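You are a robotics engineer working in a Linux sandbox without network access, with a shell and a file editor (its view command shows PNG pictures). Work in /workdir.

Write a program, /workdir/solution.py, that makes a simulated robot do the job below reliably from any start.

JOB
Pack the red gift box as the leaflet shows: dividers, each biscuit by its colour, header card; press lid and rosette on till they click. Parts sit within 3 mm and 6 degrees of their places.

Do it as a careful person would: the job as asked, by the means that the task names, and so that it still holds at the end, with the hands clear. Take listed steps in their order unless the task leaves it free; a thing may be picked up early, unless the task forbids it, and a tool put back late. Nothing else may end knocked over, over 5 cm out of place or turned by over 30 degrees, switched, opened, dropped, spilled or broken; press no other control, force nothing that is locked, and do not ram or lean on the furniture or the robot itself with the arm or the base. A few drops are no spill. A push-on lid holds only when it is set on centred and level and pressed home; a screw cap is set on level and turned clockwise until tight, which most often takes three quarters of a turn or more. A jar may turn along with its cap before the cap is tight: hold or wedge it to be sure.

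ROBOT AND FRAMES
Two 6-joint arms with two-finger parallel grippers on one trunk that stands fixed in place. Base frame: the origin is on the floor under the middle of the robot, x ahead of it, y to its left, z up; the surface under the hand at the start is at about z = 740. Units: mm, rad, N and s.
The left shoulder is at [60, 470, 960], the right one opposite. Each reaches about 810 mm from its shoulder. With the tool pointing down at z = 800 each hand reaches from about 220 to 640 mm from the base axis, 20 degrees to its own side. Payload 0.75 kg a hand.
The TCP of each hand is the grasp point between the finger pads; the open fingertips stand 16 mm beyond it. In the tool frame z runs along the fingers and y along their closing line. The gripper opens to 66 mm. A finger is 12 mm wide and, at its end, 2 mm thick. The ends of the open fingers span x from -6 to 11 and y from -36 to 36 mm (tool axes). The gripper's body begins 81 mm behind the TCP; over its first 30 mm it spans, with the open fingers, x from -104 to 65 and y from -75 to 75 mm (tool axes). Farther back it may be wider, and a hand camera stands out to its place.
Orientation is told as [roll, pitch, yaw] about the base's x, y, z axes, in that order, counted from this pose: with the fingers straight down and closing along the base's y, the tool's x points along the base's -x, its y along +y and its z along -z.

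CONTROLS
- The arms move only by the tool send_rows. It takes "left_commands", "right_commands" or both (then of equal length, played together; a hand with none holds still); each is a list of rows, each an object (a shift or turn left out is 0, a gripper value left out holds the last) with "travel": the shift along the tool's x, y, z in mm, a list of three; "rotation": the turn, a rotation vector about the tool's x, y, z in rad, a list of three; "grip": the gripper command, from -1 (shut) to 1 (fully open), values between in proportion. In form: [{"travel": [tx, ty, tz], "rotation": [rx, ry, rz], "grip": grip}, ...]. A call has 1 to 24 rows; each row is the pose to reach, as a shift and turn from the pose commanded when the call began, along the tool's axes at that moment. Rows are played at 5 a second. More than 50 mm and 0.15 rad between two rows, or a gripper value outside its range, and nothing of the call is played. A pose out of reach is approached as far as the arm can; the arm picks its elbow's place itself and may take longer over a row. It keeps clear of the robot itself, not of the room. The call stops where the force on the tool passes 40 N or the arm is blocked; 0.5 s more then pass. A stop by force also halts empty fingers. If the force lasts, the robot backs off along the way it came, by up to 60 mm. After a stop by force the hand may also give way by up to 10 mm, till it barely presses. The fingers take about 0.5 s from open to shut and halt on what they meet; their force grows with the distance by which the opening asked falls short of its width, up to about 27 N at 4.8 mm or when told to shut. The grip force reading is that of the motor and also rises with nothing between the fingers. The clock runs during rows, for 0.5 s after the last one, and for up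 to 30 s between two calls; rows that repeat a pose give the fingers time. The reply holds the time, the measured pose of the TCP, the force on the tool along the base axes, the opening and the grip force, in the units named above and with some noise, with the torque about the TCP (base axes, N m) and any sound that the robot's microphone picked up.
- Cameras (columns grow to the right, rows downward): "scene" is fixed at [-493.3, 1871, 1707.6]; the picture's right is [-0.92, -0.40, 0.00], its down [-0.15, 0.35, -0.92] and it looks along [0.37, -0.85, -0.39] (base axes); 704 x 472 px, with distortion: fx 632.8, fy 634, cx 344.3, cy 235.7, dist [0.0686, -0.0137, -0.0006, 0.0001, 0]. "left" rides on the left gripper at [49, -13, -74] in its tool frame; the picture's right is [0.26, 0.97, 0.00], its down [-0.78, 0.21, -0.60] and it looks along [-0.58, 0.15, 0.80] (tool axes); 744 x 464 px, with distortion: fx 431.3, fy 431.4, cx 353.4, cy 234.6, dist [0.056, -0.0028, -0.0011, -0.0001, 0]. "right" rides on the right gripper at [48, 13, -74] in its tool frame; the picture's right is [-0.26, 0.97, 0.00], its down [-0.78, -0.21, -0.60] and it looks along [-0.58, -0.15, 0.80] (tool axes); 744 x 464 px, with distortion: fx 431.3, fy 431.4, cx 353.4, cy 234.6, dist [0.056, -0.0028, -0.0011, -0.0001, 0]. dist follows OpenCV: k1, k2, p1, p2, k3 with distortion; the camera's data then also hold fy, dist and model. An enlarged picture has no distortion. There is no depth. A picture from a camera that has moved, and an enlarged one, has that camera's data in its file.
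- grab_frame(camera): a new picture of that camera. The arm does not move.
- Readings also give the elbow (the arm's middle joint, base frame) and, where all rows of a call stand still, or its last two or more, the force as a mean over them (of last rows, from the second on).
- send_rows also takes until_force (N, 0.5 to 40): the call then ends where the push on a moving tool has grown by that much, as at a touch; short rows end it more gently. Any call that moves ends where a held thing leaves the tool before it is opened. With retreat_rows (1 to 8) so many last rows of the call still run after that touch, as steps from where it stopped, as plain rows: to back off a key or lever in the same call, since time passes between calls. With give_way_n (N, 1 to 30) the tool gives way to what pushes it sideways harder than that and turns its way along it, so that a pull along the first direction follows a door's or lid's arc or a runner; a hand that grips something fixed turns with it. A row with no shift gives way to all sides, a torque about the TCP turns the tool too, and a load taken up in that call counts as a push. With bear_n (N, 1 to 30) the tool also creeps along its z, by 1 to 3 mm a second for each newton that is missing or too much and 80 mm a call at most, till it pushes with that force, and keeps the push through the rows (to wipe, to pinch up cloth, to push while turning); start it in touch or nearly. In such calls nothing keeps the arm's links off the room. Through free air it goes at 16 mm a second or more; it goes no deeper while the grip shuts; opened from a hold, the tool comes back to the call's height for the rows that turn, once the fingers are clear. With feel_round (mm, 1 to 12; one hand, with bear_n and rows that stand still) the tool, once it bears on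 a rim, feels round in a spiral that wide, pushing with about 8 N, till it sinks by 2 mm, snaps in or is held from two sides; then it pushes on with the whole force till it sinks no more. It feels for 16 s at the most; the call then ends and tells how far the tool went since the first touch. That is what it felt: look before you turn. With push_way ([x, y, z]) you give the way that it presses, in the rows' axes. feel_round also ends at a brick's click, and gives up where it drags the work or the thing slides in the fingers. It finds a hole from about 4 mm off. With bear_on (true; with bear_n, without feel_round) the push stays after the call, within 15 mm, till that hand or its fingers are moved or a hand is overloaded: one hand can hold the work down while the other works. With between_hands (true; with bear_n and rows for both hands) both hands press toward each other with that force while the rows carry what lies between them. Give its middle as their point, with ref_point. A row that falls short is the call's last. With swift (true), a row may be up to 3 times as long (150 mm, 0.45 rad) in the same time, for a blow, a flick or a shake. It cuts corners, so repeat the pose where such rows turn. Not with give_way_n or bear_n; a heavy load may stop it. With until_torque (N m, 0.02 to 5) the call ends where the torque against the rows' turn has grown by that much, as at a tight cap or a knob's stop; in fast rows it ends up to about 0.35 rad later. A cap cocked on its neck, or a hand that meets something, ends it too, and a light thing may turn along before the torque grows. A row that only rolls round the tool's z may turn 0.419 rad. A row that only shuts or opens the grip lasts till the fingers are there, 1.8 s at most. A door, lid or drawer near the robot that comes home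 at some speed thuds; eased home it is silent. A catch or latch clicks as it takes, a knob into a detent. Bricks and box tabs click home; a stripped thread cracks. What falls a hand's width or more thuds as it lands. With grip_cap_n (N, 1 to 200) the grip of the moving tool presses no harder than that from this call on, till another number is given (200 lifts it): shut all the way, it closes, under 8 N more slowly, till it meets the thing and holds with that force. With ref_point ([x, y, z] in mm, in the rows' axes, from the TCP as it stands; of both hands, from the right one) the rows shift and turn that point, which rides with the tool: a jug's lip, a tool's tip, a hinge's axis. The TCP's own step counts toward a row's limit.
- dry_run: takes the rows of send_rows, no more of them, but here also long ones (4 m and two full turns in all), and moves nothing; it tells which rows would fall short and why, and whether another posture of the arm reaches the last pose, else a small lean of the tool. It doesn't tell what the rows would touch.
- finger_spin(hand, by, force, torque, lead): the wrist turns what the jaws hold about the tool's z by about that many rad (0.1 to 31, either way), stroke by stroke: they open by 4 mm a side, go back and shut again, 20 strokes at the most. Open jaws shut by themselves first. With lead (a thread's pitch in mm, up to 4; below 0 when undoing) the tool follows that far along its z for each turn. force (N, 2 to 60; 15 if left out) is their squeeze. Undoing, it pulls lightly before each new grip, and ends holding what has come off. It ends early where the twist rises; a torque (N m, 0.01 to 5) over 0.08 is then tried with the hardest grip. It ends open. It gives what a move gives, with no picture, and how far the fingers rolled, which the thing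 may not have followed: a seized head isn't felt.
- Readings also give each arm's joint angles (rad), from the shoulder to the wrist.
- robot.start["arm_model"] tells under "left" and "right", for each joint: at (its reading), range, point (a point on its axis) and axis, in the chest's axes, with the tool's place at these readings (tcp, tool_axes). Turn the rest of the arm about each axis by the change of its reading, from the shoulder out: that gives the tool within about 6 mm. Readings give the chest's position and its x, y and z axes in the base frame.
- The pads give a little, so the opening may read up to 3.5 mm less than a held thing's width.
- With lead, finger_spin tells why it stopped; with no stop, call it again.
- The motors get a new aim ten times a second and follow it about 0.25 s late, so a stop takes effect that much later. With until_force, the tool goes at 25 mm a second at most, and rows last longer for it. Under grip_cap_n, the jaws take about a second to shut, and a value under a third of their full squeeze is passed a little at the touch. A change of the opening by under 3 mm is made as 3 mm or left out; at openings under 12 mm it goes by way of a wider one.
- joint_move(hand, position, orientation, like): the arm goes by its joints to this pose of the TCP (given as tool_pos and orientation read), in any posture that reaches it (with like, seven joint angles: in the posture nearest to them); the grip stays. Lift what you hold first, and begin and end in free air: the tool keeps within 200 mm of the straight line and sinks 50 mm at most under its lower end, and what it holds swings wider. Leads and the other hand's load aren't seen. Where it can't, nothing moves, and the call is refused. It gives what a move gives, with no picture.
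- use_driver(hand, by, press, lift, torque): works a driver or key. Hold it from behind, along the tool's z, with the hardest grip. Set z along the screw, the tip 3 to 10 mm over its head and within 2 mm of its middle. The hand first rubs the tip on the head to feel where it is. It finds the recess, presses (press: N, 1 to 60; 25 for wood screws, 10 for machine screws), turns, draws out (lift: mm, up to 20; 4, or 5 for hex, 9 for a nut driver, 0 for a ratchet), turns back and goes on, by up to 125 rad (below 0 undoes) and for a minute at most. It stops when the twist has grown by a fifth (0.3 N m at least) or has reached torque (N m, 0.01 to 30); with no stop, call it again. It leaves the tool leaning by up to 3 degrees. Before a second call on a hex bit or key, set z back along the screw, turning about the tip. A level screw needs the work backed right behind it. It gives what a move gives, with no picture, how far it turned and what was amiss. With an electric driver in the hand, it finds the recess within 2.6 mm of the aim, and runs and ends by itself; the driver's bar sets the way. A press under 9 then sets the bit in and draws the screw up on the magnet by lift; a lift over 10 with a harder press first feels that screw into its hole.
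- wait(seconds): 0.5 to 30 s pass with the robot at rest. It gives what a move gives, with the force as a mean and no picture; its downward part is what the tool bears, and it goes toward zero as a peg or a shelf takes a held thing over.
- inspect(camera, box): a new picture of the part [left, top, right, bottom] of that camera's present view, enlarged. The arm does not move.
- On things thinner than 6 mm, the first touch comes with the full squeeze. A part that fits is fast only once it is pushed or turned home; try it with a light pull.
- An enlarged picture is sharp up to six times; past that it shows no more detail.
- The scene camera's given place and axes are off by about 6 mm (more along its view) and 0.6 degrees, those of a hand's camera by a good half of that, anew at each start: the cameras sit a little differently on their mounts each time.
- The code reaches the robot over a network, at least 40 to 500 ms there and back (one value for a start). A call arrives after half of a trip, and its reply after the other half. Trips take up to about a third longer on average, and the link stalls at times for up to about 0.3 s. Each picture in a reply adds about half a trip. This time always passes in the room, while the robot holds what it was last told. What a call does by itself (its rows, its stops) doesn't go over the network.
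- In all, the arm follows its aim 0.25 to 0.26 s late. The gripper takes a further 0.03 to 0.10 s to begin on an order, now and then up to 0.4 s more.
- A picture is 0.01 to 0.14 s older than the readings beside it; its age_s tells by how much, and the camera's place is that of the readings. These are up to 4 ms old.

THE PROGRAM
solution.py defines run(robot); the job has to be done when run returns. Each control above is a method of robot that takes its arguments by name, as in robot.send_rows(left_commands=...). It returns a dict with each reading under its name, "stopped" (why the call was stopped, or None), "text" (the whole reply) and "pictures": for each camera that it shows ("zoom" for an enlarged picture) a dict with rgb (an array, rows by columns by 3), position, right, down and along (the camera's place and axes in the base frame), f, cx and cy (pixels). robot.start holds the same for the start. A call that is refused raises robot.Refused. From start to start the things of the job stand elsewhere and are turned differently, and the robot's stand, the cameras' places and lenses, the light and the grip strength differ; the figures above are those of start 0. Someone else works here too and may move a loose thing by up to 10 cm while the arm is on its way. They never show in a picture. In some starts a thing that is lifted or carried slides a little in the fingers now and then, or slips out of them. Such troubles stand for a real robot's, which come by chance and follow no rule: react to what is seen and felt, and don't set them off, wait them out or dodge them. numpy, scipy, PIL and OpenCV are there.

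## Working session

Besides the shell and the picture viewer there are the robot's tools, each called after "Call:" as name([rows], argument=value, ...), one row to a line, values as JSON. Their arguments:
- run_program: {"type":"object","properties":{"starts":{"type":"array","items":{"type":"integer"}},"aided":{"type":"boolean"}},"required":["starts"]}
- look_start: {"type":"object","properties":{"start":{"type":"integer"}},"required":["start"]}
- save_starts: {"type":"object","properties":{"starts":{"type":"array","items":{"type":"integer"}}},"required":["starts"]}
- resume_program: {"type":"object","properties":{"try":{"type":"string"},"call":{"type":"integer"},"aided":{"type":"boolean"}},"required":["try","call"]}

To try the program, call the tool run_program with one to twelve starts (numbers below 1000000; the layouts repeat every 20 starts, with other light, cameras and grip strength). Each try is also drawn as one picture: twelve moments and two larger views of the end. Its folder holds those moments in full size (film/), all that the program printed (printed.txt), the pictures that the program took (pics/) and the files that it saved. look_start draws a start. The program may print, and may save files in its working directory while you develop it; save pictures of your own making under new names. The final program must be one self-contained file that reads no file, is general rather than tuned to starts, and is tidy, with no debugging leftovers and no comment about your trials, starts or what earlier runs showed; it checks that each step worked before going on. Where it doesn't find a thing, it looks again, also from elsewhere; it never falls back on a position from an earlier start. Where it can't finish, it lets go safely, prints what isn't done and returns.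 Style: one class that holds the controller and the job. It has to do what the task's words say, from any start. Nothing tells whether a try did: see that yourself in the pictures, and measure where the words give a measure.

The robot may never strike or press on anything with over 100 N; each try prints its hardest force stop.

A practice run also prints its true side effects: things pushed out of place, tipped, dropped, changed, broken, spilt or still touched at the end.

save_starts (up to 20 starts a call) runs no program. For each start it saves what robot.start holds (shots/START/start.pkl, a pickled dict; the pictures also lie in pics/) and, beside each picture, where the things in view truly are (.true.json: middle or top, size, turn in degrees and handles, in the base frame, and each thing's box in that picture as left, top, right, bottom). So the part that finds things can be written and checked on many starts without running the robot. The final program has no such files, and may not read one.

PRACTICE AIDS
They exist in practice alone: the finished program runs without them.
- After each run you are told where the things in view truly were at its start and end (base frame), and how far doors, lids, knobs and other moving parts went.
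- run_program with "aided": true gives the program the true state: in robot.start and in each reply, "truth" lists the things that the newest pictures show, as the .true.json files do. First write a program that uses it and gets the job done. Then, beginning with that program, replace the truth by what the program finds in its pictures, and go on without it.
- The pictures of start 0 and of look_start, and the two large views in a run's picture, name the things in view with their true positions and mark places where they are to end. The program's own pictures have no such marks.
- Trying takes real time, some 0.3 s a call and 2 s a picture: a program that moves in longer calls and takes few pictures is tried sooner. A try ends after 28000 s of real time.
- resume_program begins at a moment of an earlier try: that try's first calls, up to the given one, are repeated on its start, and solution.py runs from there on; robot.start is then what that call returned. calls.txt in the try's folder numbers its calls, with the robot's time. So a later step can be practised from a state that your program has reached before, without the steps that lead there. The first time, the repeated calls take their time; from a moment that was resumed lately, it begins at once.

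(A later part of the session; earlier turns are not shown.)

```bash
cd /workdir; cat src/things.py
```

```text
# ---------------------------------------------------------------- the things

TABLE = 740.0
TABLE_TOP = (490.0, 0.0), (290.0, 620.0)
WORKPLACE = 238.0, 560.0
CELL = 1.5
GLANCING = 0.6
LEAFLET = Record(half_width=210.0, length=300.0, lean=0.525)
ICINGS = {"brown": is_brown, "pink": is_pink, "green": is_green, "white": is_white}
ICING_EDGES = {colour: white_edge if test is is_white else icing_edge(test) for colour, test in ICINGS.items()}
CARD_FRAME = 33.65, 31.7
KNOB = 16.5
BISCUIT_RINGS = [(12.4, 2.5, 5.8), (11.5, -1.4, 6.7)]
ROSETTE_RINGS = [(18.3, 0.0, 3.4), (12.0, 7.0, 3.4), (9.0, -10.0, 3.4)]
FINGER = np.array([(-1, 0, 16), (8, 0, 16), (-1, 2, 16), (9, 2, 16),
                   (-25, 6, -48), (-25, 26, -48), (21, 28, -45), (18, 8, -45)])
BOX = Record(half=(74.1, 98.2), height=36.5, wall=3.0, floor=4.0, pitch=48.0, pocket=87.6, pocket_top=20.5)


def finger_outline(gap):
    """Edges of both fingers in the tool's frame."""
    def outline(eye):
        edges = []
        for side in (1, -1):
            def at(x, y, z):
                return x, side * (gap / 2 + y), z
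            if side * eye[1] < gap / 2 - 4:
                edges.append(line(at(-1.98, 0.13, 14), at(-19.40, 4.98, -34), -X, dark_edge, spacing=2.0))
                edges.append(line(at(0, -0.07, 16), at(7, -0.07, 16), Z, dark_edge, spacing=1.0))
            edges.append(line(at(9.07, 2.59, 14), at(14.64, 14.86, -14), X, dark_edge, spacing=1.5))
        return edges
    return outline


def box_outline(eye):
    """The box's silhouette, without the pocket and without the foot of a wall that is seen at a glancing angle."""
    half_x, half_y = BOX.half
    edges = prism(eye, rectangle(half_x - 1, half_y - 1), Z, 1.5, BOX.height - 1, red_edge, bevel=1.0, trim=3.0)
    for edge in edges:
        points, rays = edge.points, eye - edge.points
        outward = np.sum(rays * edge.outward * (1, 1, 0), 1)
        thin(edge, ((points[:, 0] < half_x - 3) | (np.abs(points[:, 1]) > 44))
             & ((points[:, 2] > 2) | (outward > GLANCING * rays[:, 2])))
    return edges


def divider_outline(thing, eye):
    """In the wooden rack only the upper part shows; in the box, or from the divider's own plane, only the top."""
    _, length, height = thing.kind.half
    corners = [(0, length, -height), (0, length, height), (0, -length, height), (0, -length, -height)]
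    test = yellow_edge if thing.packed or thing.lodged or thing.arm else gold_edge
    edges = prism(eye, corners, X, -1.2, 1.2, test, spacing=2.5, trim=2.0)
    edgewise = abs(eye[0]) < 0.25 * np.linalg.norm(eye)
    lowest = height - 1 if thing.packed or thing.lodged or edgewise else -height - 1 if thing.arm else -8
    for edge in edges:
        thin(edge, edge.points[:, 2] > lowest)
    return edges


def card_outline(thing, eye):
    """Both edges of the frame that is printed on the face in view; in its stand or pocket, only the upper part."""
    face = np.sign(eye[0])
    corners = [np.array((face, y * CARD_FRAME[0], z * CARD_FRAME[1])) for y, z in ((1, -1), (1, 1), (-1, 1), (-1, -1))]
    edges, lowest = [], -35 if thing.arm and not thing.lodged else -14
    for start, end in zip(corners, corners[1:] + corners[:1]):
        way = unit(end - start)
        for outward in (np.cross(way, X), np.cross(X, way)):
            edges.append(line(start + 2 * way + 0.5 * outward, end - 2 * way + 0.5 * outward,
                              outward, ink_edge, spacing=2.0))
    for edge in edges:
        thin(edge, (edge.points[:, 2] > lowest) & (abs(eye[0]) > 0.25 * np.linalg.norm(eye)))
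    return edges


def biscuit_outline(thing, eye):
    """In the box, the lower half is lost in shadow."""
    return turned(eye, BISCUIT_RINGS[:1 if thing.packed else 2], ICING_EDGES[thing.colour], 0.8)


def lid_outline(thing, eye):
    rim = prism(eye, rectangle(*thing.kind.half[:2]), Z, -thing.kind.rest, 0.0, clear_edge, spacing=4.0, trim=6.0)
    return rim + turned(eye, [(8.0, 1.0, 1.0), (8.0, KNOB - 1.3, 1.0)], red_edge)


def rosette_outline(thing, eye):
    return turned(eye, ROSETTE_RINGS, yellow_edge, 0.8)


# ---------------------------------------------------------------- maps of the table

def colours_at(view, points):
    """The colours that a picture shows at these points, and where they count."""
    seen = carry(inverse(view.camera), points)
    pixels = np.clip(project(view, seen), -100, 2000)
    return sample(view.rgb, pixels), (seen[..., 2] > 20) & (sample(view.free, pixels) > 0.99)


def level_grid(area, height, cell=CELL):
    """Points over an area, given as its middle and half its size: rows run along y, columns along x."""
    xs, ys = (middle + np.arange(-half, half + cell / 2, cell) for middle, half in zip(*area))
    return np.stack(np.broadcast_arrays(xs[None], ys[:, None], TABLE + height), -1)


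def plan_view(view, points):
    """The picture laid on a level grid. It counts where the camera looks down on it steeply enough."""
    rgb, counts = colours_at(view, points)
    rays = view.camera[:3, 3] - points
    return rgb, counts & (np.hypot(rays[..., 0], rays[..., 1]) < 1.7 * rays[..., 2])


def blobs(views, area, heights, test, share=0.7):
    """Pose, length and width of each patch that passes the test at all these heights in this share of the pictures."""
    mask = True
    for height in heights:
        points, votes, seen = level_grid(area, height), 0, 0
        for view in views:
            rgb, counts = plan_view(view, points)
            votes, seen = votes + (grow(test(rgb) & counts, 3) & counts), seen + counts
        mask = mask & (votes > share * seen)
    mask = cv2.morphologyEx(mask.astype(np.uint8), cv2.MORPH_CLOSE, np.ones((4, 4), np.uint8))
    for contour in cv2.findContours(mask, cv2.RETR_EXTERNAL, cv2.CHAIN_APPROX_SIMPLE)[0]:
        middle, size, angle = cv2.minAreaRect(contour)
        yaw = np.radians(angle - 90 * (size[0] > size[1]))
        place = points[0, 0] + CELL * np.r_[middle, 0] - (CELL / 2, CELL / 2, 0)
        yield pose(place, about(Z, (yaw + np.pi / 2) % np.pi - np.pi / 2)), CELL * max(size), CELL * min(size)


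def edge_field(view, points):
    """Edges of a plan view as complex numbers that turn twice as fast as their normals, and where they count."""
    rgb, counts = plan_view(view, points)
    smooth = cv2.GaussianBlur(np.log(rgb + 20), (0, 0), 0.8)
    slope = cv2.Sobel(smooth, -1, 1, 0) + 1j * cv2.Sobel(smooth, -1, 0, 1)
    counts = ~grow(~counts, 3)
    return counts * np.sum(slope ** 2, -1) / (np.sum(np.abs(slope) ** 2, -1) + 0.25 ** 2), counts


def bare_spots(views, area, radius):
    """Places round which one of the pictures shows a plain surface, nearest to the robot's middle line first."""
    points = level_grid(area, 2.0)
    bare = np.zeros(points.shape[:2], bool)
    for view in views:
        field, counts = edge_field(view, points)
        edges = np.hypot(cv2.blur(field.real, (3, 3)), cv2.blur(field.imag, (3, 3))) > 0.45
        plain = np.pad(counts & ~edges & is_white(plan_view(view, points)[0]), 1).astype(np.uint8)
        bare |= CELL * cv2.distanceTransform(plain, cv2.DIST_L2, 5)[1:-1, 1:-1] > radius
    return sorted(points[::8, ::8][bare[::8, ::8]], key=lambda point: point[0] + 1.5 * abs(point[1]))


def spot_box(views):
    """Where a red rectangle of the box's size fits best: its pose, and how well it fits."""
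    cell, evidence = 5.0, 0.0
    points = level_grid(TABLE_TOP, 25.0, cell)
    for view in views:
        rgb, counts = colours_at(view, points)
        evidence = evidence + counts * np.where(is_red(rgb), 1.0, -1.0)
    evidence = np.clip(evidence, -1, 1).astype(np.float32)
    grid = np.stack(np.meshgrid(*[np.arange(-30, 31) * cell] * 2), -1)
    fits = []
    for yaw in np.radians(np.arange(-88, 90, 4)):
        beyond = np.max(np.abs(grid @ about(Z, yaw)[:2, :2]) - BOX.half, -1)
        kernel = np.select([beyond < 3, beyond < 25], [1.0, -0.5], 0.0).astype(np.float32)
        score = cv2.filter2D(np.maximum(evidence, 0), -1, kernel, borderType=cv2.BORDER_CONSTANT) \
            + cv2.filter2D(np.minimum(evidence, 0), -1, np.maximum(kernel, 0) / 2, borderType=cv2.BORDER_CONSTANT)
        at = np.unravel_index(score.argmax(), score.shape)
        fits.append((pose((*points[at][:2], TABLE), about(Z, yaw)), score[at] / np.sum(kernel > 0) - 0.02 * abs(yaw)))
    return max(fits, key=lambda entry: entry[1])


def spot_leaflet(views, box):
    """The leaflet's pose: that of the leaning plane behind the box on which the pictures agree about the print."""
    grid = np.stack(np.broadcast_arrays(0.0, np.arange(-400.0, 401, 5)[None], np.arange(15.0, 170, 5)[:, None]), -1)

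    def inks(frame, points):
        shown = [colours_at(view, carry(frame, points)) for view in views]
        counts = np.array([counts for _, counts in shown])
        ink = np.array([np.clip(redness(rgb), 0, 0.3) for rgb, _ in shown])
        mean = np.sum(ink * counts, 0) / np.maximum(counts.sum(0), 1)
        return mean, np.sum(np.abs(ink - mean) * counts, 0) / np.maximum(counts.sum(0), 1)

    frames = [box @ pose((behind, 0, 0), about(Z, yaw) @ about(Y, LEAFLET.lean))
              for behind in np.arange(100, 200, 6) for yaw in np.radians(np.arange(-9, 10, 3))]
    frame = min(frames, key=lambda frame: inks(frame, grid[:, 55:-55])[1].mean())
    mean, spread = inks(frame, grid)
    printed = np.convolve(np.maximum(mean - 2 * spread, 0).sum(0), np.ones(int(2 * LEAFLET.half_width / 5) - 6), "same")
    return frame @ pose((0, np.mean(grid[0, printed > 0.99 * printed.max(), 1]), 0))


def spot_dividers(views, area, kind):
    """Along each golden line, a divider is the stretch of its length that is seen to end on both sides."""
    top, half, reach = kind.rest + kind.half[2] - 1, int(kind.half[1]), 220
    strip = np.stack(np.broadcast_arrays(np.arange(-6.0, 7)[None], np.arange(-reach, reach + 1.0)[:, None], 0), -1)
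    middles = np.arange(half + 20, 2 * reach - half - 20)
    for frame, length, width in blobs(views, area, (top - 2, kind.rest - 2), is_gold, 0.55):
        if length > 60 and width < 28:
            frame = pose((*frame[:2, 3], TABLE + top), frame[:3, :3])
            shown = [plan_view(view, carry(frame, strip)) for view in views]
            votes = sum((is_gold(rgb) & counts).any(1) & counts.all(1) for rgb, counts in shown)
            seen = sum(counts.all(1) for _, counts in shown)
            inside, beyond = (np.convolve(np.where(seen, votes / np.maximum(seen, 1), unseen), np.ones(20) / 20, "same")
                              for unseen in (0, 1))
            ends = np.array([inside[middles + side * (half - 9)] - beyond[middles + side * (half + 11)]
                             for side in (1, -1)])
            best = np.argmax(ends.sum(0))
            if ends[:, best].min() > 0.5 and inside[middles[best] - half + 15:middles[best] + half - 15].min() > 0.6:
                yield frame @ pose((0, middles[best] - reach, 0)), None


def spot_card(views, area, kind):
    """The card is found by the near edge of its wooden stand and by the cream that rises over it."""
    heights = kind.rest - 8, kind.rest + 26
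    cream = [frame[:2, 3] for frame, length, _ in blobs(views, area, heights, is_cream) if length > 40]
    for frame, length, width in blobs(views, area, [8.0], is_wood):
        if 44 < length < 80 and 10 < width < 42 and any(np.linalg.norm(place - frame[:2, 3]) < 25 for place in cream):
            yield frame @ pose((10 - width / 2, 0, 0)), None


def spot_rosette(views, area, kind):
    for frame, length, width in blobs(views, area, [kind.rest], is_yellow):
        if 38 < width and length < 68:
            yield pose(frame[:3, 3]), None


def spot_lid(views, area, kind):
    """The lid is found by its knob; its yaw is that at which its rim lies on the most edges."""
    for frame, length, width in blobs(views, area, [kind.rest + 7], is_red):
        if 10 < width < 23 and length < 36:
            points = level_grid((frame[:2, 3], (132, 132)), kind.rest - 2)
            field, counts = (sum(layers) for layers in zip(*(edge_field(view, points) for view in views)))
            field = field / np.maximum(counts, 1)
            rim = prism(1e4 * Z, rectangle(*kind.half[:2]), Z, 0, 0, None)
            on_rim = np.vstack([edge.points for edge in rim]) @ (1, 1j, 0)
            normals = np.vstack([edge.outward for edge in rim]) @ (1, 1j, 0)

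            def score(yaw):
                cells = np.outer((0.98, 1.0, 1.02), on_rim) * np.exp(1j * yaw) / CELL + len(points) // 2 * (1 + 1j)
                found = field[np.rint(cells.imag).astype(int), np.rint(cells.real).astype(int)]
                return np.mean(np.max(np.real(found * np.conj(normals * np.exp(1j * yaw)) ** 2), 0))

            yaw = max(np.radians(np.arange(-90, 90)), key=score)
            if score(yaw) > 0.1:
                yield pose(frame[:3, 3], about(Z, yaw)), None


def spot_biscuits(views, area, kind):
    """Biscuits are found by their round edges, outside and at the hole, and named by their icing."""
    points = level_grid(area, kind.rest + 1)
    steps = np.arange(-16, 17) * CELL
    offsets = steps[None] + 1j * steps[:, None]
    outer, inner = (np.exp(-((np.abs(offsets) - radius) / 2) ** 2) for radius in (18.8, 4.5))
    rims, double = 0.8 * outer / outer.sum() + 0.2 * inner / inner.sum(), np.exp(2j * np.angle(offsets))
    field, seen = (sum(layers) for layers in zip(*(edge_field(view, points) for view in views)))
    field = field / np.maximum(seen, 1)
    kernels = [rims * double * (1 + np.cos(np.angle(double) - way)) for way in np.radians([0, 90, 180, 270])]
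    score = np.min([sum(cv2.filter2D(np.array(part(field), float), -1, part(kernel)) for part in (np.real, np.imag))
                    for kernel in kernels], 0)
    peaks = (score == cv2.dilate(score, np.ones((31, 31)))) & (score > 0.3)
    icing = np.array([11 * circle(48) + 5 * Z, 15 * circle(48) + 3 * Z])
    for place in points[peaks][np.argsort(-score[peaks])]:
        rgb = np.vstack([rgb[counts] for rgb, counts in (plan_view(view, place + icing) for view in views)])
        for colour, test in ICINGS.items():
            if len(rgb) and np.mean(test(rgb)) > (0.75 if test is is_white else 0.2):
                yield pose(place), colour
                break


def spot_hole(views, place):
    """The middle of a biscuit that lies near this place, by the shade in its hole; or None."""
    points = level_grid((place[:2], (20, 20)), place[2] - TABLE + 5.5, 0.4)
    radius = np.linalg.norm(points[..., :2] - place[:2], axis=-1)
    hole, ring = radius < 5, np.abs(radius - 9.5) < 2.5
    kernel = ring / ring.sum() - hole / hole.sum()
    scores = [cv2.filter2D(np.log(np.minimum(rgb[..., 1], np.median(rgb[ring, 1])) + 10), -1, kernel)
              for rgb, counts in (plan_view(view, points) for view in views) if counts[radius < 15].mean() > 0.95]
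    score = np.mean(scores, 0) * (radius < 8) if scores else 0 * radius
    return np.r_[points[np.unravel_index(score.argmax(), score.shape)][:2], place[2]] if score.max() > 0.2 else None


# ---------------------------------------------------------------- kinds of parts

def grasps(height, offsets, tilts, yaws, cost=0.0):
    """Poses of the fingertips in a part's frame, each with what speaks against it."""
    return [(pose((0, offset, height), hand_axes(yaw, tilt)), cost + 3 * tilt ** 2 + (offset / 70) ** 2)
            for offset, tilt, yaw in itertools.product(offsets, tilts, yaws)]


HALF_TURNS = 0.0, np.pi
DIAGONALS = np.radians([45, 135, -45, -135])
ALL_ROUND = np.radians(np.arange(0, 360, 15))
TILTS = 0.0, 0.15, 0.3, 0.45, 0.6, 0.75

# A part's frame lies at its middle, z up, and a flat part's x is its normal; the lid's lies at the foot of its knob.
#   rest: height of that frame over the table where the part is laid out
#   margin: room that the hands leave round it there
#   loose, gripped, seated: doubt about its pose there, in the fingers and in its place
#   taken, set: turns about z that change nothing where it is taken and where it is set
#   grasps, offer: how it is held to be set down, and to be handed to the other hand
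#   width, opening, parting, squeeze: for the fingers
#   poised: its poses in the frame of its place for which the hand needs reach and room
#   entry: height over its place at which it begins to enter
#   stages: for each stage of the way in, the height aimed at, the height to get under, and the shifts that rock it
#   astray: how far off it may be on that way
LONG = Record(
    name="long divider", half=(1.0, 95.0, 14.0), rest=22.0, margin=0.0, outline=divider_outline, spot=spot_dividers,
    loose=(5, 1, 0.7, 0.004, 0.015, 0.03), gripped=(3, 0.15, 3, 0.002, 0.06, 0.002),
    seated=(0.6, 0.3, 3, 0.03, 0.03, 0.006), taken=HALF_TURNS, set=HALF_TURNS,
    grasps=grasps(-2.5, (24, -24, -62, -72), (-0.3, -0.15, *TILTS), [np.pi / 2])
    + grasps(0.5, (-58, -64), (0.53, 0.6, 0.68, 0.75), [np.pi / 2], 0.8),
    offer=grasps(-2.5, [-80], [0.75], [np.pi / 2]),
    width=2.0, opening=13.0, parting=13.0, squeeze=200, poised=[pose()],
    entry=34.0, stages=((29, 31.3, 0.6 * Y), (20, 23, 1.3 * X), (0, 10)), astray=(4, 5, 12, 0.12, 0.08, 0.03))
SHORT = Record(**vars(LONG) | dict(
    name="short divider", half=(1.0, 70.5, 14.0),
    grasps=grasps(-2.5, (0, 4, -40, -45), (-0.3, -0.15, *TILTS), [np.pi / 2]),
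    offer=grasps(-2.5, [-60], [0.85], [np.pi / 2]),
    stages=((23, 28, 0.6 * Y), (9, 12.5, 1.3 * X), (0, 10))))
BISCUIT = Record(
    name="biscuit", half=(18.5, 18.5, 8.0), rest=12.0, margin=0.0, outline=biscuit_outline, spot=spot_biscuits,
    loose=(6, 6, 0.3, 1e-3, 1e-3, 1e-3), gripped=(3, 0.3, 1.5, 1e-3, 1e-3, 1e-3),
    seated=(3, 3, 0.1, 1e-3, 1e-3, 1e-3), taken=ALL_ROUND, set=DIAGONALS,
    grasps=grasps(-1.0, [0], TILTS, [0]),
    width=37.0, opening=52.0, parting=42.0, squeeze=4, poised=[pose(29 * Z)], entry=34.0)
CARD = Record(
    name="card", half=(1.0, 37.0, 35.0), rest=43.0, margin=10.0, outline=card_outline, spot=spot_card,
    loose=(8, 4, 0.7, 0.004, 0.04, 0.06), gripped=LONG.gripped,
    seated=(1.5, 1, 4, 0.03, 0.08, 0.01), taken=[0.0], set=[0.0],
    grasps=grasps(19.0, (0, -12, -22), (*TILTS, 0.9), [np.pi / 2])
    + grasps(19.0, (0, 12, 22), (*TILTS, 0.9), [-np.pi / 2]),
    width=2.0, opening=16.0, parting=16.0, squeeze=200, poised=[pose()],
    entry=17.0, stages=((6.5, 12.5), (0, 8)), astray=(3, 5, 8, 0.1, 0.08, 0.05))
LID = Record(
    name="lid", half=(77.5, 101.5, 9.0), rest=9.0, margin=0.0, outline=lid_outline, spot=spot_lid,
    loose=(5, 5, 0.6, 0.003, 0.003, 0.03), gripped=(1.5, 0.4, 2, 0.005, 0.03, 0.012),
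    seated=(0.7, 0.7, 1, 0.003, 0.003, 0.005), taken=HALF_TURNS, set=HALF_TURNS,
    grasps=grasps(4.0, [0], TILTS, ALL_ROUND[:12]),
    width=18.0, opening=34.0, parting=34.0, squeeze=200, poised=[pose()],
    entry=9.0, stages=((-4, 4, 0.6 * X, 0.6 * Y),), astray=(3.0, 3.0, 6.0, 0.08, 0.08, 0.04))
ROSETTE = Record(
    name="rosette", half=(22.0, 22.0, 13.0), rest=13.0, margin=3.0, outline=rosette_outline, spot=spot_rosette,
    loose=(6, 6, 0.6, 0.01, 0.01, 0.01), gripped=(3, 1.0, 2, 0.02, 0.06, 0.01),
    seated=(1, 1, 3, 0.02, 0.02, 0.01), taken=ALL_ROUND, set=ALL_ROUND,
    grasps=grasps(-4.0, [0], TILTS, [0]),
    width=43.0, opening=60.0, parting=56.0, squeeze=20, poised=[pose(), pose(axes=about(Y, 0.15))],
    entry=15.0, stages=((8, 12, X, Y), (-1, 6, 0.8 * X, 0.8 * Y)), astray=(3.0, 3.0, 8.0, 0.1, 0.1, np.pi))
DIVIDERS = LONG, SHORT
FITTINGS = LONG, SHORT, LID
FLAT = LONG, SHORT, CARD
KINDS = LONG, SHORT, LID, ROSETTE, CARD, BISCUIT
BISCUIT_GAP = 35.0
BISCUIT_BIAS = 0.3 * X
BISCUIT_SLACK = 1.1
BISCUIT_PLAYS = np.linspace(1.45, 2.15, 8)
CARD_LEANS = 0.0, 0.12, 0.24, 0.36
CARD_COCK = 0.15
CARD_HOOKED = 11.0
TOUCHES = grasps(0.0, [0], (*TILTS[:5], 0.53), ALL_ROUND)
MEETINGS = [pose((x, y, 110), about(Z, yaw)) for yaw in (0.75, 0.4, 0.0, -0.4) for x in (-135, -95) for y in (-30, 30)]

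# The leaflet's rows of biscuits from near to far, each from left to right.
ROWS = ("brown", "pink", "green", "white"), ("pink", "green", "white", "brown"), ("green", "white", "brown", "pink")


def leaned(place, angle):
    """The card's place in the box's frame, turned about the card's foot so that its top comes towards the box."""
    foot = carry(place, -CARD.half[2] * Z)
    return pose(foot) @ pose(axes=about(Y, -angle)) @ pose(-foot) @ place


def lean_cost(angle):
    return angle and 2 + 10 * angle


def cocked(place, side, angle, inset):
    """The card's place, turned in its plane so that the corner on this side is lowest, and set in from that side."""
    corner = pose((0, side * CARD.half[1], -CARD.half[2]))
    return place @ corner @ pose(-side * inset * Y, about(X, -side * angle)) @ inverse(corner)


def leaflet_steps():
    """The parts in the leaflet's order, each with its place in the box's frame."""
    def step(kind, x, y, z, yaw=0.0, colour=None):
        name = f"{colour} {kind.name}" if colour else kind.name
        return Record(name=name, kind=kind, colour=colour, place=pose((x, y, z), about(Z, yaw)), thing=None)

    pitch, floor, lid = BOX.pitch, BOX.floor, BOX.height + 1
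    return [*(step(LONG, side * pitch / 2, 0, floor + LONG.half[2]) for side in (1, -1)),
            *(step(SHORT, 0, side * pitch, floor + SHORT.half[2], np.pi / 2) for side in (1, 0, -1)),
            *(step(BISCUIT, (i - 1) * pitch, (1.5 - k) * pitch, floor + BISCUIT.half[2], colour=colour)
              for i, row in enumerate(ROWS) for k, colour in enumerate(row)),
            step(CARD, BOX.pocket, 0, floor + CARD.half[2]), step(LID, 0, 0, lid), step(ROSETTE, 0, 0, lid + KNOB - 1)]
```

```bash
cd /workdir; cat src/job1.py
```

```text
# ---------------------------------------------------------------- the controller and the job

ARM_DOUBT = np.r_[0.015, 0.008, 0.01, 0.04, 0.04, 0.04, 8, 8, 4, 2.5, 2.5, 5, [0.005] * 3]
FLEX = np.r_[[0.7] * 3, [0.0025] * 3]
READING = np.r_[[0.25] * 3, [0.0007] * 3]
BOX_STATE, THING_STATE = slice(42, 45), slice(45, 51)
TIPS = pose((4.0, 0.0, 16.0))
FINGER_CORNER = 4.0 * X
FULL_OPENING = 66.0
HOVER = 45.0
HARDEST_PUSH = 31.0
LIFTS = (30, 0), (30, 20), (60, 0), (60, 30), (100, 0), (100, 50), (60, 100), (150, 80), (120, 200), (200, 200)
SURVEY = (-145, 60, 0), (-165, 230, 0), (-100, 320, 0.6), (-165, 400, 0), (-85, 520, 0), (95, 470, 0), (75, 240, 0)
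ROUND_THE_BOX = ((0, 0.5, 320), (0.9, 0.4, 270), (-0.9, 0.4, 270), (-0.4, 0.9, 260), (0.4, 0.3, 220),
                 (0.4, 0.8, 300), (-0.5, 0.5, 320), (0, 0.6, 260))
SLIPS = sorted((np.array([along, 0, out, 0, pitch, 0]) for along in (0, 14, -14, 28, -28) for out in (0, 8)
                for pitch in (0, 0.15, -0.15, 0.3, -0.3)), key=lambda slip: np.abs(slip) @ (1, 0, 2, 0, 90, 0))[1:]
ALONG_STAND = [np.array([0, along, 0, 0, 0, 0]) for along in (14, -14, 28, -28)]
RAISED = [np.array([0, 0, rise, 0, 0, 0]) for rise in (6, 12, 18, 24)]
PIVOTS = [np.array([0, 0, 0, 0, pitch, 0]) for pitch in (0.07, -0.07, 0.15, -0.15)]
TWISTS = [about(Z, sign * 0.05 * count) for count in range(1, 7) for sign in (1, -1)]
CORNERS = np.array(list(itertools.product((1, -1), repeat=3)))
EASY, RELAY = 3.2, 1.0


def in_air(frame):
    return frame[2, 3] > TABLE + 90


def cheapest(plans):
    return min(filter(None, plans), key=lambda plan: plan.cost, default=None)


class GiftBoxPacker:
    """Packs the gift box. Poses are true ones in the base frame, unless they are called read."""

    def __init__(self, robot):
        self.robot = robot
        self.left, self.right = self.arms = make_arm(robot.start, "left", 0), make_arm(robot.start, "right", 21)
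        self.state = np.zeros(51)
        self.doubt = np.diag(np.r_[ARM_DOUBT, FLEX, ARM_DOUBT, FLEX, 25, 25, 0.08, np.ones(6)] ** 2)
        self.box_guess = self.leaflet = self.focus = None
        self.steps, self.things, self.album, self.failures, self.lost = leaflet_steps(), [], [], [], []
        self.surveys = self.clicks = 0
        self.take(robot.start)

    # ------------------------------------------------------------ readings and belief

    def take(self, reply):
        """Notes a reply's readings. What was known of an arm's flex fades as the arm moves on."""
        for arm in self.arms:
            joints = backward(arm, read_pose(reply, arm.name))
            moved = 0.0 if arm.joints is None else np.sum(np.abs(joints - arm.joints))
            if moved > 0.004:
                kept = np.exp(-moved)
                self.state[arm.flex] *= kept
                self.doubt[arm.flex] *= kept
                self.doubt[:, arm.flex] *= kept
                self.doubt[arm.flex, arm.flex] += np.diag((1 - kept ** 2) * FLEX ** 2 + READING ** 2)
            arm.joints, arm.gap, arm.load = joints, reply[arm.name + "_finger_gap"], reply[arm.name + "_ft_force"][2]
        sounds = reply.get("text", "").partition("heard:")[2]
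        self.clicks += "snap" in sounds or "click" in sounds
        return reply

    def other(self, arm):
        return self.left if arm is self.right else self.right

    def tool(self, arm, joints=None, state=None):
        joints = arm.joints if joints is None else joints
        state = self.state if state is None else state
        return shifted(forward(arm, joints + state[arm.offsets]), state[arm.shift]) @ twist(state[arm.flex])

    def mount(self, arm, state=None):
        return arm.mount @ twist((self.state if state is None else state)[arm.mounting])

    def box(self, state=None):
        x, y, yaw = (self.state if state is None else state)[BOX_STATE]
        return self.box_guess @ pose((x, y, 0), about(Z, yaw))

    def joints_for(self, arm, tool, spare=0.0):
        """The readings at which the tool truly has this pose, spare rad or more within the joints' limits; or None."""
        read = shifted(tool @ inverse(twist(self.state[arm.flex])), -self.state[arm.shift])
        joints = backward(arm, read, WRIST_REACH - 100 * spare)
        if joints is None:
            return None
        joints = joints - self.state[arm.offsets]
        within = np.all(np.abs(joints - arm.limits.mean(1)) < np.ptp(arm.limits, axis=1) / 2 - 0.01 - spare)
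        return joints if within and joints[4] > 0.12 + spare and abs(joints[3]) < 2.1 - spare else None

    # ------------------------------------------------------------ moving

    def synchronise(self, arm):
        """Makes the commanded pose known, by commanding one outright. For free air only."""
        for _ in range(3):
            arm.aim = forward(arm, arm.joints + sag(arm, arm.joints))
            angles = Rotation.from_matrix(arm.aim[:3, :3] @ DOWN).as_euler("xyz")
            reply = self.robot.joint_move(hand=arm.name, position=arm.aim[:3, 3].tolist(), orientation=angles.tolist())
            arm.stopped = bool(self.take(reply)["stopped"])
            if not arm.stopped:
                return

    def send(self, arm, rows, **options):
        """Tells whether the rows all ran. Where they did not, the commanded pose is known only roughly."""
        reply = self.take(self.robot.send_rows(**{arm.name + "_commands": rows}, **options))
        halted = reply["stopped"] or "out of reach" in reply["text"]
        if halted:
            arm.aim, arm.stopped = forward(arm, arm.joints + sag(arm, arm.joints)), True
        return not halted

    def play(self, arm, commands):
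        """Sends joint commands as rows. Tells whether they all ran."""
        aims = [arm.aim]
        for aim in (forward(arm, command) for command in commands):
            last, step = aims[-1], difference(aim, aims[-1])
            count = int(max(np.linalg.norm(step[:3]) / 48, np.linalg.norm(step[3:]) / 0.14)) + 1
            aims += [blend(last, aim, (i + 1) / count) for i in range(count)]
        for first in range(1, len(aims), 24):
            batch = aims[first:first + 24]
            steps = [inverse(arm.aim) @ aim for aim in batch]
            rows = [{"travel": step[:3, 3].tolist(), "rotation": turn_vector(step).tolist()} for step in steps]
            if not self.send(arm, rows):
                return False
            arm.aim = batch[-1]
        return True

    def follow(self, arm, waypoints, pace=30.0, free=True):
        """Moves through joint angles, pace mm a row. Each command leads its joint by the joint's friction."""
        path = [arm.joints]
        for goal in waypoints:
            change = jacobian(arm, (path[-1] + goal) / 2) @ (goal - path[-1])
            count = max(1.1 * np.linalg.norm(change[:3]) / pace, 1.15 * np.linalg.norm(change[3:]) / 0.11,
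                        np.max(np.abs(goal - path[-1])) / 0.11)
            path += list(np.linspace(path[-1], goal, int(count) + 2)[1:])
        if len(path) > 2:
            path.insert(-1, 0.2 * path[-2] + 0.8 * path[-1])
        commands, way, since = [], np.zeros(6), path[0].copy()
        for before, joints in zip(path, path[1:]):
            now = np.where(np.abs(joints - before) > 1e-4, np.sign(joints - before), way)
            since, way = np.where(now != way, before, since), now
            gone = np.abs(joints - since)
            lead = np.where(way > 0, *arm.lead) * np.where(gone < 5e-4, 0, 0.8 + 0.2 * np.minimum(gone / 0.01, 1))
            commands.append(joints + sag(arm, joints) + lead)
        goal = path[-1]
        if not self.play(arm, commands + [commands[-1]] * 2 + [goal + sag(arm, goal) + arm.lead.mean(0)]):
            return False
        if free:
            change = np.clip(0.3 * (goal - arm.joints), -0.002, 0.002) * (gone > 0.002)
            arm.lead = np.clip(arm.lead + change * np.array([way > 0, way < 0]), -MOST_LEAD, MOST_LEAD)
        return True

    def slide(self, arm, goal, pace=15.0, free=True, rocking=()):
        """Moves the tool along a straight line. On the way the wrist may rock the fingertips by these shifts."""
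        start = self.tool(arm)
        count = int(np.linalg.norm(difference(goal, start) * (1, 1, 1, 150, 150, 150)) / pace) + 1
        tools = [blend(start, goal, (i + 1) / count) for i in range(count)]
        wrist = pose(-arm.hand * Z)
        swings = [wrist @ pose(axes=turn(way * np.cross(Z, shift @ goal[:3, :3]) / arm.hand)) @ inverse(wrist)
                  for shift in rocking for way in (1, -1)]
        if swings:
            tools = [tool @ swing for tool, swing in zip(tools + [goal] * len(swings), itertools.cycle(swings))
                     for _ in range(2)] + [goal]
        path = [self.joints_for(arm, tool) for tool in tools]
        if path[-1] is None:
            raise RuntimeError(f"the {arm.name} arm cannot reach along its way")
        return self.follow(arm, [joints for joints in path if joints is not None], 15.0 if swings else 1.2 * pace, free)

    def settle(self, arm, goal, side=0.5, height=1.5, yaw=0.004, tilt=0.015, free=True):
        """Corrects the tool's pose till it is within these bounds. Joints that stick are spared, or pushed harder."""
        bounds, lag = np.array([side, side, height, tilt, tilt, yaw]), np.zeros(6)
        for _ in range(7):
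            error = difference(goal, self.tool(arm)) / bounds
            if np.max(np.abs(error)) < 1:
                return True
            slopes = jacobian(arm, arm.joints) / bounds[:, None]
            for used in ([0, 3, 4, 5], [0, 1, 3, 4, 5], [0, 1, 2, 3, 4, 5]):
                step, part = np.zeros(6), slopes[:, used]
                step[used] = np.linalg.solve(part.T @ part + np.eye(len(used)) / 0.04 ** 2, part.T @ error)
                if np.max(np.abs(error - slopes @ step)) < 0.6:
                    break
            aim = arm.joints + step + STICKING * np.clip(lag, -0.006, 0.006) * (lag * step > 0)
            if not self.follow(arm, [aim], 10.0, free):
                return False
            lag = (aim - arm.joints) * (step != 0)
        return np.max(np.abs(difference(goal, self.tool(arm)) / bounds)) < 2

    def nudge(self, arm, point, shift):
        """Shifts a point that rides with the tool by the waist and the wrist alone, which stick least."""
        used, step = [0, 3, 4, 5], np.zeros(6)
        part = point_jacobian(arm, arm.joints, point - self.tool(arm)[:3, 3])[:, used]
        step[used] = np.linalg.solve(part.T @ part + 40.0 ** 2 * np.eye(len(used)), part.T @ shift)
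        self.follow(arm, [arm.joints + step], 2.5, free=False)

    def withdraw(self, arm, height=HOVER):
        """Takes the hand straight up, also from a touch after which its commanded pose is not known."""
        if not arm.stopped:
            goal = shifted(self.tool(arm), height * Z)
            if self.joints_for(arm, goal) is not None and self.slide(arm, goal, 10.0, free=False):
                return
        rows = [{"travel": (rise * self.tool(arm)[2, :3]).tolist()} for rise in np.linspace(0, height + 8, 7)[1:]]
        self.send(arm, rows)
        self.synchronise(arm)

    def set_opening(self, arm, gap, **options):
        rows = [{"grip": float(np.clip(2 * gap / FULL_OPENING - 1, -1, 1))}]
        if not self.send(arm, rows, **options):
            self.send(arm, rows, **options)

    def open_wide(self, arm):
        if arm.gap < FULL_OPENING - 3:
            self.set_opening(arm, FULL_OPENING, grip_cap_n=200)

    # ------------------------------------------------------------ keeping clear

    def walls(self):
        """Blocks round the box's walls and its pocket for the card."""
        box, (half_x, half_y), wall, height = self.box(), BOX.half, BOX.wall / 2, BOX.height
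        return [*(block(box, (wall, half_y, height), (side * (half_x - wall), 0, 0)) for side in (1, -1)),
                *(block(box, (half_x, wall, height), (0, side * (half_y - wall), 0)) for side in (1, -1)),
                block(box, (9, 41, BOX.pocket_top), (half_x + 9, 0, 0))]

    def obstacles(self, without=None):
        """Blocks round the table and all that is known to stand on it."""
        blocks = [block(pose(), (2000, 2000, 100), (0, 0, TABLE - 100))]
        blocks += [block(arm.base, (75, 75, 100), (0, 0, -50)) for arm in self.arms]
        blocks.append(block(self.left.base, (215, 620, 30), (-80, -470, -155)))
        if self.box_guess is not None:
            blocks += self.walls()
            if self.leaflet is None:
                behind = self.box() @ pose((105, 0, 0), about(Y, LEAFLET.lean))
                blocks.append(block(behind, (60, 340, 200), (60, 0, 150)))
            else:
                blocks.append(block(self.leaflet, (60, LEAFLET.half_width + 8, 200), (57, 0, 150)))
        for thing in self.things:
            if thing is not without:
                frame, half = self.where(thing), np.add(thing.kind.half, 0 if thing.packed else thing.kind.margin)
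                blocks += [block(frame, (*half[:2], 4), (0, 0, -4)), block(frame, (9, 9, KNOB))] if thing.kind is LID \
                    else [block(frame, half)]
        return blocks

    def body(self, arm):
        """Points on the hand and on what it holds, in the tool's frame."""
        if arm.held is None:
            return hand_points(arm.gap)
        x, y, z = arm.held.kind.half
        rim = [wire((x, y, level), (x, -y, level), (-x, -y, level), (-x, y, level), (x, y, level)) for level in (z, -z)]
        return np.vstack([hand_points(arm.gap), carry(TIPS @ arm.held.pose, np.vstack(rim))])

    def apart(self, arm, joints, body, others=None):
        """How much room the other arm leaves at these joint angles, where it is or at the others."""
        other = self.other(arm)
        theirs = arm_points(other, other.joints if others is None else others)
        return min(cdist(arm_points(arm, joints), theirs).min() - 70,
                   cdist(carry(self.tool(arm, joints), body), theirs).min() - 35)

    def room(self, arm, joints, body, blocks):
        return min(self.apart(arm, joints, body), clearance(carry(self.tool(arm, joints), body), blocks))

    def route(self, arm, goal):
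        """Joint angles to pass on the way to the goal, so that the hand keeps clear; or None."""
        body, blocks = self.body(arm), [*self.obstacles(arm.held), block(pose(), (2000, 2000, 15), (0, 0, TABLE))]
        ends = [arm.joints, goal]
        rooms = [room - 0.3 * abs(room) - 2 for room in (self.room(arm, joints, body, blocks) for joints in ends)]
        places = [self.tool(arm, joints)[:3, 3] for joints in ends]

        @functools.cache
        def clear(first, second, margin):
            first, second = np.array(first), np.array(second)
            count = int(np.max(np.abs(second - first) * (1, 1, 1, 0.4, 0.4, 0.25)) / 0.03) + 2
            for joints in np.linspace(first, second, count):
                distances = np.linalg.norm(places - self.tool(arm, joints)[:3, 3], axis=1)
                needed = min(rooms + (margin - 10) / 75 * distances)
                if self.room(arm, joints, body, blocks) < min(margin, needed):
                    return False
            return True

        def lifted(joints):
            tool = self.tool(arm, joints)
            inward = unit((arm.base[:3, 3] - tool[:3, 3]) * (1, 1, 0))
            vias = (self.joints_for(arm, shifted(tool, rise * Z + back * inward), SPARE / 2) for rise, back in LIFTS)
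            return [(0, tuple(joints)),
                    *((np.hypot(*lift), tuple(via)) for lift, via in zip(LIFTS, vias) if via is not None)]

        pairs = sorted(itertools.product(*map(lifted, ends)), key=lambda pair: pair[0][0] + pair[1][0])
        for margin, ((_, first), (_, last)) in itertools.product((25.0, 12.0), pairs):
            way = list(dict.fromkeys([tuple(arm.joints), first, last, tuple(goal)]))
            if all(clear(*leg, margin) for leg in zip(way, way[1:])):
                return np.array(way[1:] or way)
        return None

    def go(self, arm, tool):
        """Takes the tool to a pose through free air."""
        if arm.stopped:
            self.synchronise(arm)
        goal = self.joints_for(arm, tool)
        if goal is None:
            raise RuntimeError(f"the {arm.name} arm cannot reach its goal")
        way = self.route(arm, goal) if self.apart(arm, goal, self.body(arm)) > 10 else None
        if way is None:
            self.park(self.other(arm))
            way = self.route(arm, goal)
        if way is None:
            raise RuntimeError(f"the {arm.name} arm finds no clear way")
        arm.parked = False
        if not self.follow(arm, way, 25.0 if arm.held else 32.0):
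            raise RuntimeError(f"the {arm.name} arm met something on its way")

    def park(self, arm):
        if not arm.parked:
            arm.parked = True
            self.go(arm, pose((340, arm.side * 420, TABLE + 220), hand_axes(0.0)))
            arm.parked = True

    # ------------------------------------------------------------ looking

    def snap(self, arm, points=None):
        """A picture of the hand's camera; with points, enlarged on them."""
        height, width = arm.lens.rgb.shape[:2]
        frame = np.array([0, 0, width, height])
        if points is not None:
            pixels = project(arm.lens, carry(inverse(self.tool(arm) @ self.mount(arm)), points))
            low, high = (np.clip(bound, 0, frame[2:]) for bound in (pixels.min(0), pixels.max(0)))
            size = frame[2:] * np.clip(np.max((high - low + 30) / frame[2:]), 0.3, 1.0)
            corner = np.clip((low + high - size) / 2, 0, frame[2:] - size)
            frame = np.r_[corner, corner + size]
        reply = self.robot.inspect(camera=arm.name, box=[int(value) for value in frame])
        fingers = [carry(inverse(self.mount(arm)), (FINGER + arm.gap / 2 * Y) * (1, side, 1)) for side in (1, -1)]
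        view = make_view(reply["pictures"]["zoom"], arm.balance, fingers)
        view.arm, view.joints, view.gap = arm, arm.joints, arm.gap
        view.camera = self.tool(arm) @ self.mount(arm)
        return view

    def camera(self, view, state=None):
        return self.tool(view.arm, view.joints, state) @ self.mount(view.arm, state)

    def vantage(self, arm, target, away, azimuth, slant, aside=0.45, alone=False):
        """A tool pose whose camera sees the target about this far away, at this azimuth and slant from the vertical.

        The target appears aside of the fingers' direction by that angle. An arm that looks alone sends the other away.
        """
        body, blocks = self.body(arm), self.obstacles(arm.held)
        eye = self.mount(arm)[:3, 3]
        options = itertools.product((0, 0.25, -0.25, 0.5, -0.5, 0.9, -0.9, 1.4, -1.4),
                                    (0, 0.15, -0.15, 0.3, -0.3, 0.5, 0.7), (1, 1.15, 1.35, 1.6))
        for swing, lean, scale in sorted(options, key=lambda o: o[0] ** 2 + 4 * o[1] ** 2 + 3 * (o[2] - 1) ** 2):
            axes = hand_axes(azimuth + swing, slant + lean - aside)
            ahead = eye * (1, 0, 1) + scale * away * np.array([-np.sin(aside), 0, np.cos(aside)])
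            tool = pose(target - axes @ ahead, axes)
            joints = self.joints_for(arm, tool, 1.5 * SPARE)
            sight_line = np.linspace(carry(tool, eye), target, 16)[:-5]
            if joints is not None and (alone or self.apart(arm, joints, body) > 30) \
                    and clearance(carry(tool, body), blocks) > 30 and clearance(sight_line, blocks) > 20:
                return tool
        return None

    def bearing(self, arm, place):
        offset = np.asarray(place)[:2] - arm.base[:2, 3]
        return np.arctan2(offset[1], offset[0])

    def loosen_box(self):
        """The box has some play between its blocks, so a touch may move it."""
        self.doubt[BOX_STATE, BOX_STATE] += np.diag(np.square((1.0, 1.0, 0.006)))

    def adopt(self, result):
        self.state, self.doubt = result.values, result.doubt
        thing, change = self.focus, twist(self.state[THING_STATE])
        if thing is not None:
            thing.pose = change @ thing.pose if thing.arm else thing.pose @ change
        self.state[THING_STATE] = 0

    # ------------------------------------------------------------ calibration

    def calibrate_camera(self, arm):
        """Finds the camera's place on the hand from the fingers, and its colour cast from the table."""
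        views = []
        for gap in (36.0, FULL_OPENING):
            self.set_opening(arm, gap)
            views.append(self.snap(arm))

        def layout(state):
            return [(view, finger_outline(view.gap), inverse(self.mount(arm, state))) for view in views]

        result = fit(layout, self.state, self.doubt, (12, 8, 5, 3, 1.5, 0.7))
        if result.hits[:, 0].min() < 45:
            return False
        self.adopt(result)
        self.doubt[arm.mounting, arm.mounting] += np.diag(np.r_[[0.15] * 3, [0.002] * 3] ** 2)
        arm.balance = arm.balance * white_balance(views[-1].rgb)
        return True

    def sight_box(self, view, reaches):
        """Corrects the belief by the box's outline in a picture. Tells whether it was seen."""
        result = fit(lambda state: [(view, box_outline, inverse(self.camera(view, state)) @ self.box(state))],
                     self.state, self.doubt, reaches)
        seen = result.hits[0, 0] > max(50, 0.45 * result.expected[0, 0]) and result.strain < 60
        if seen:
            self.adopt(result)
            view.camera = self.camera(view)
        return seen

    def find_box(self):
        """Looks where the first pictures show most red, then from place to place, till the box's outline fits."""
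        views = [make_view(picture) for picture in self.robot.start["pictures"].values()]
        for view in views:
            view.camera = view.read
        arm = self.right
        for place in (spot_box(views)[0][:2, 3], (450, -100), (450, 100), (450, -300), (600, 0), (300, 0)):
            for _ in range(2):
                tool = self.vantage(arm, np.r_[place, TABLE + 30], 340, 0.4, 0.5)
                if tool is None:
                    break
                self.go(arm, tool)
                view = self.snap(arm)
                self.box_guess, score = spot_box([view])
                if score > 0.45 and self.sight_box(view, (20, 12, 8, 4, 2, 1)):
                    return
                place, self.box_guess = self.box_guess[:2, 3], None
                if score < 0.1:
                    break
        raise RuntimeError("the box was not found")

    def calibrate_arm(self, arm):
        """Finds the errors of the arm's readings by looking at the box from several sides."""
        middle = carry(self.box(), (0, 0, 30))
        seen = 0
        for swing, slant, away in ROUND_THE_BOX:
            tool = self.vantage(arm, middle, away, self.bearing(arm, middle) - arm.side * swing, slant)
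            if tool is not None:
                self.go(arm, tool)
                view = self.snap(arm)
                self.album.append(view)
                seen += self.sight_box(view, (25, 16, 10, 6, 3, 1.5, 1) if seen < 3 else (8, 4, 2, 1))
            if seen == 5:
                return
        if seen < 3:
            raise RuntimeError(f"the {arm.name} arm could not be calibrated")

    def prepare(self):
        for arm in self.arms:
            self.synchronise(arm)
        for arm in self.arms:
            self.park(arm)
            for yaw in (0.6, -0.6, 1.2, None):
                if self.calibrate_camera(arm):
                    break
                if yaw is None:
                    raise RuntimeError(f"the {arm.name} camera does not show its fingers")
                self.go(arm, pose((380, arm.side * 300, TABLE + 200), hand_axes(yaw, -0.2)))
        self.find_box()
        for arm in (self.right, self.left):
            self.calibrate_arm(arm)
            arm.balance = arm.balance * white_balance(np.vstack([view.rgb for view in self.album if view.arm is arm]))
            self.park(arm)
        for view in self.album:
            view.camera = self.camera(view)
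        self.leaflet = spot_leaflet(self.album, self.box())
```

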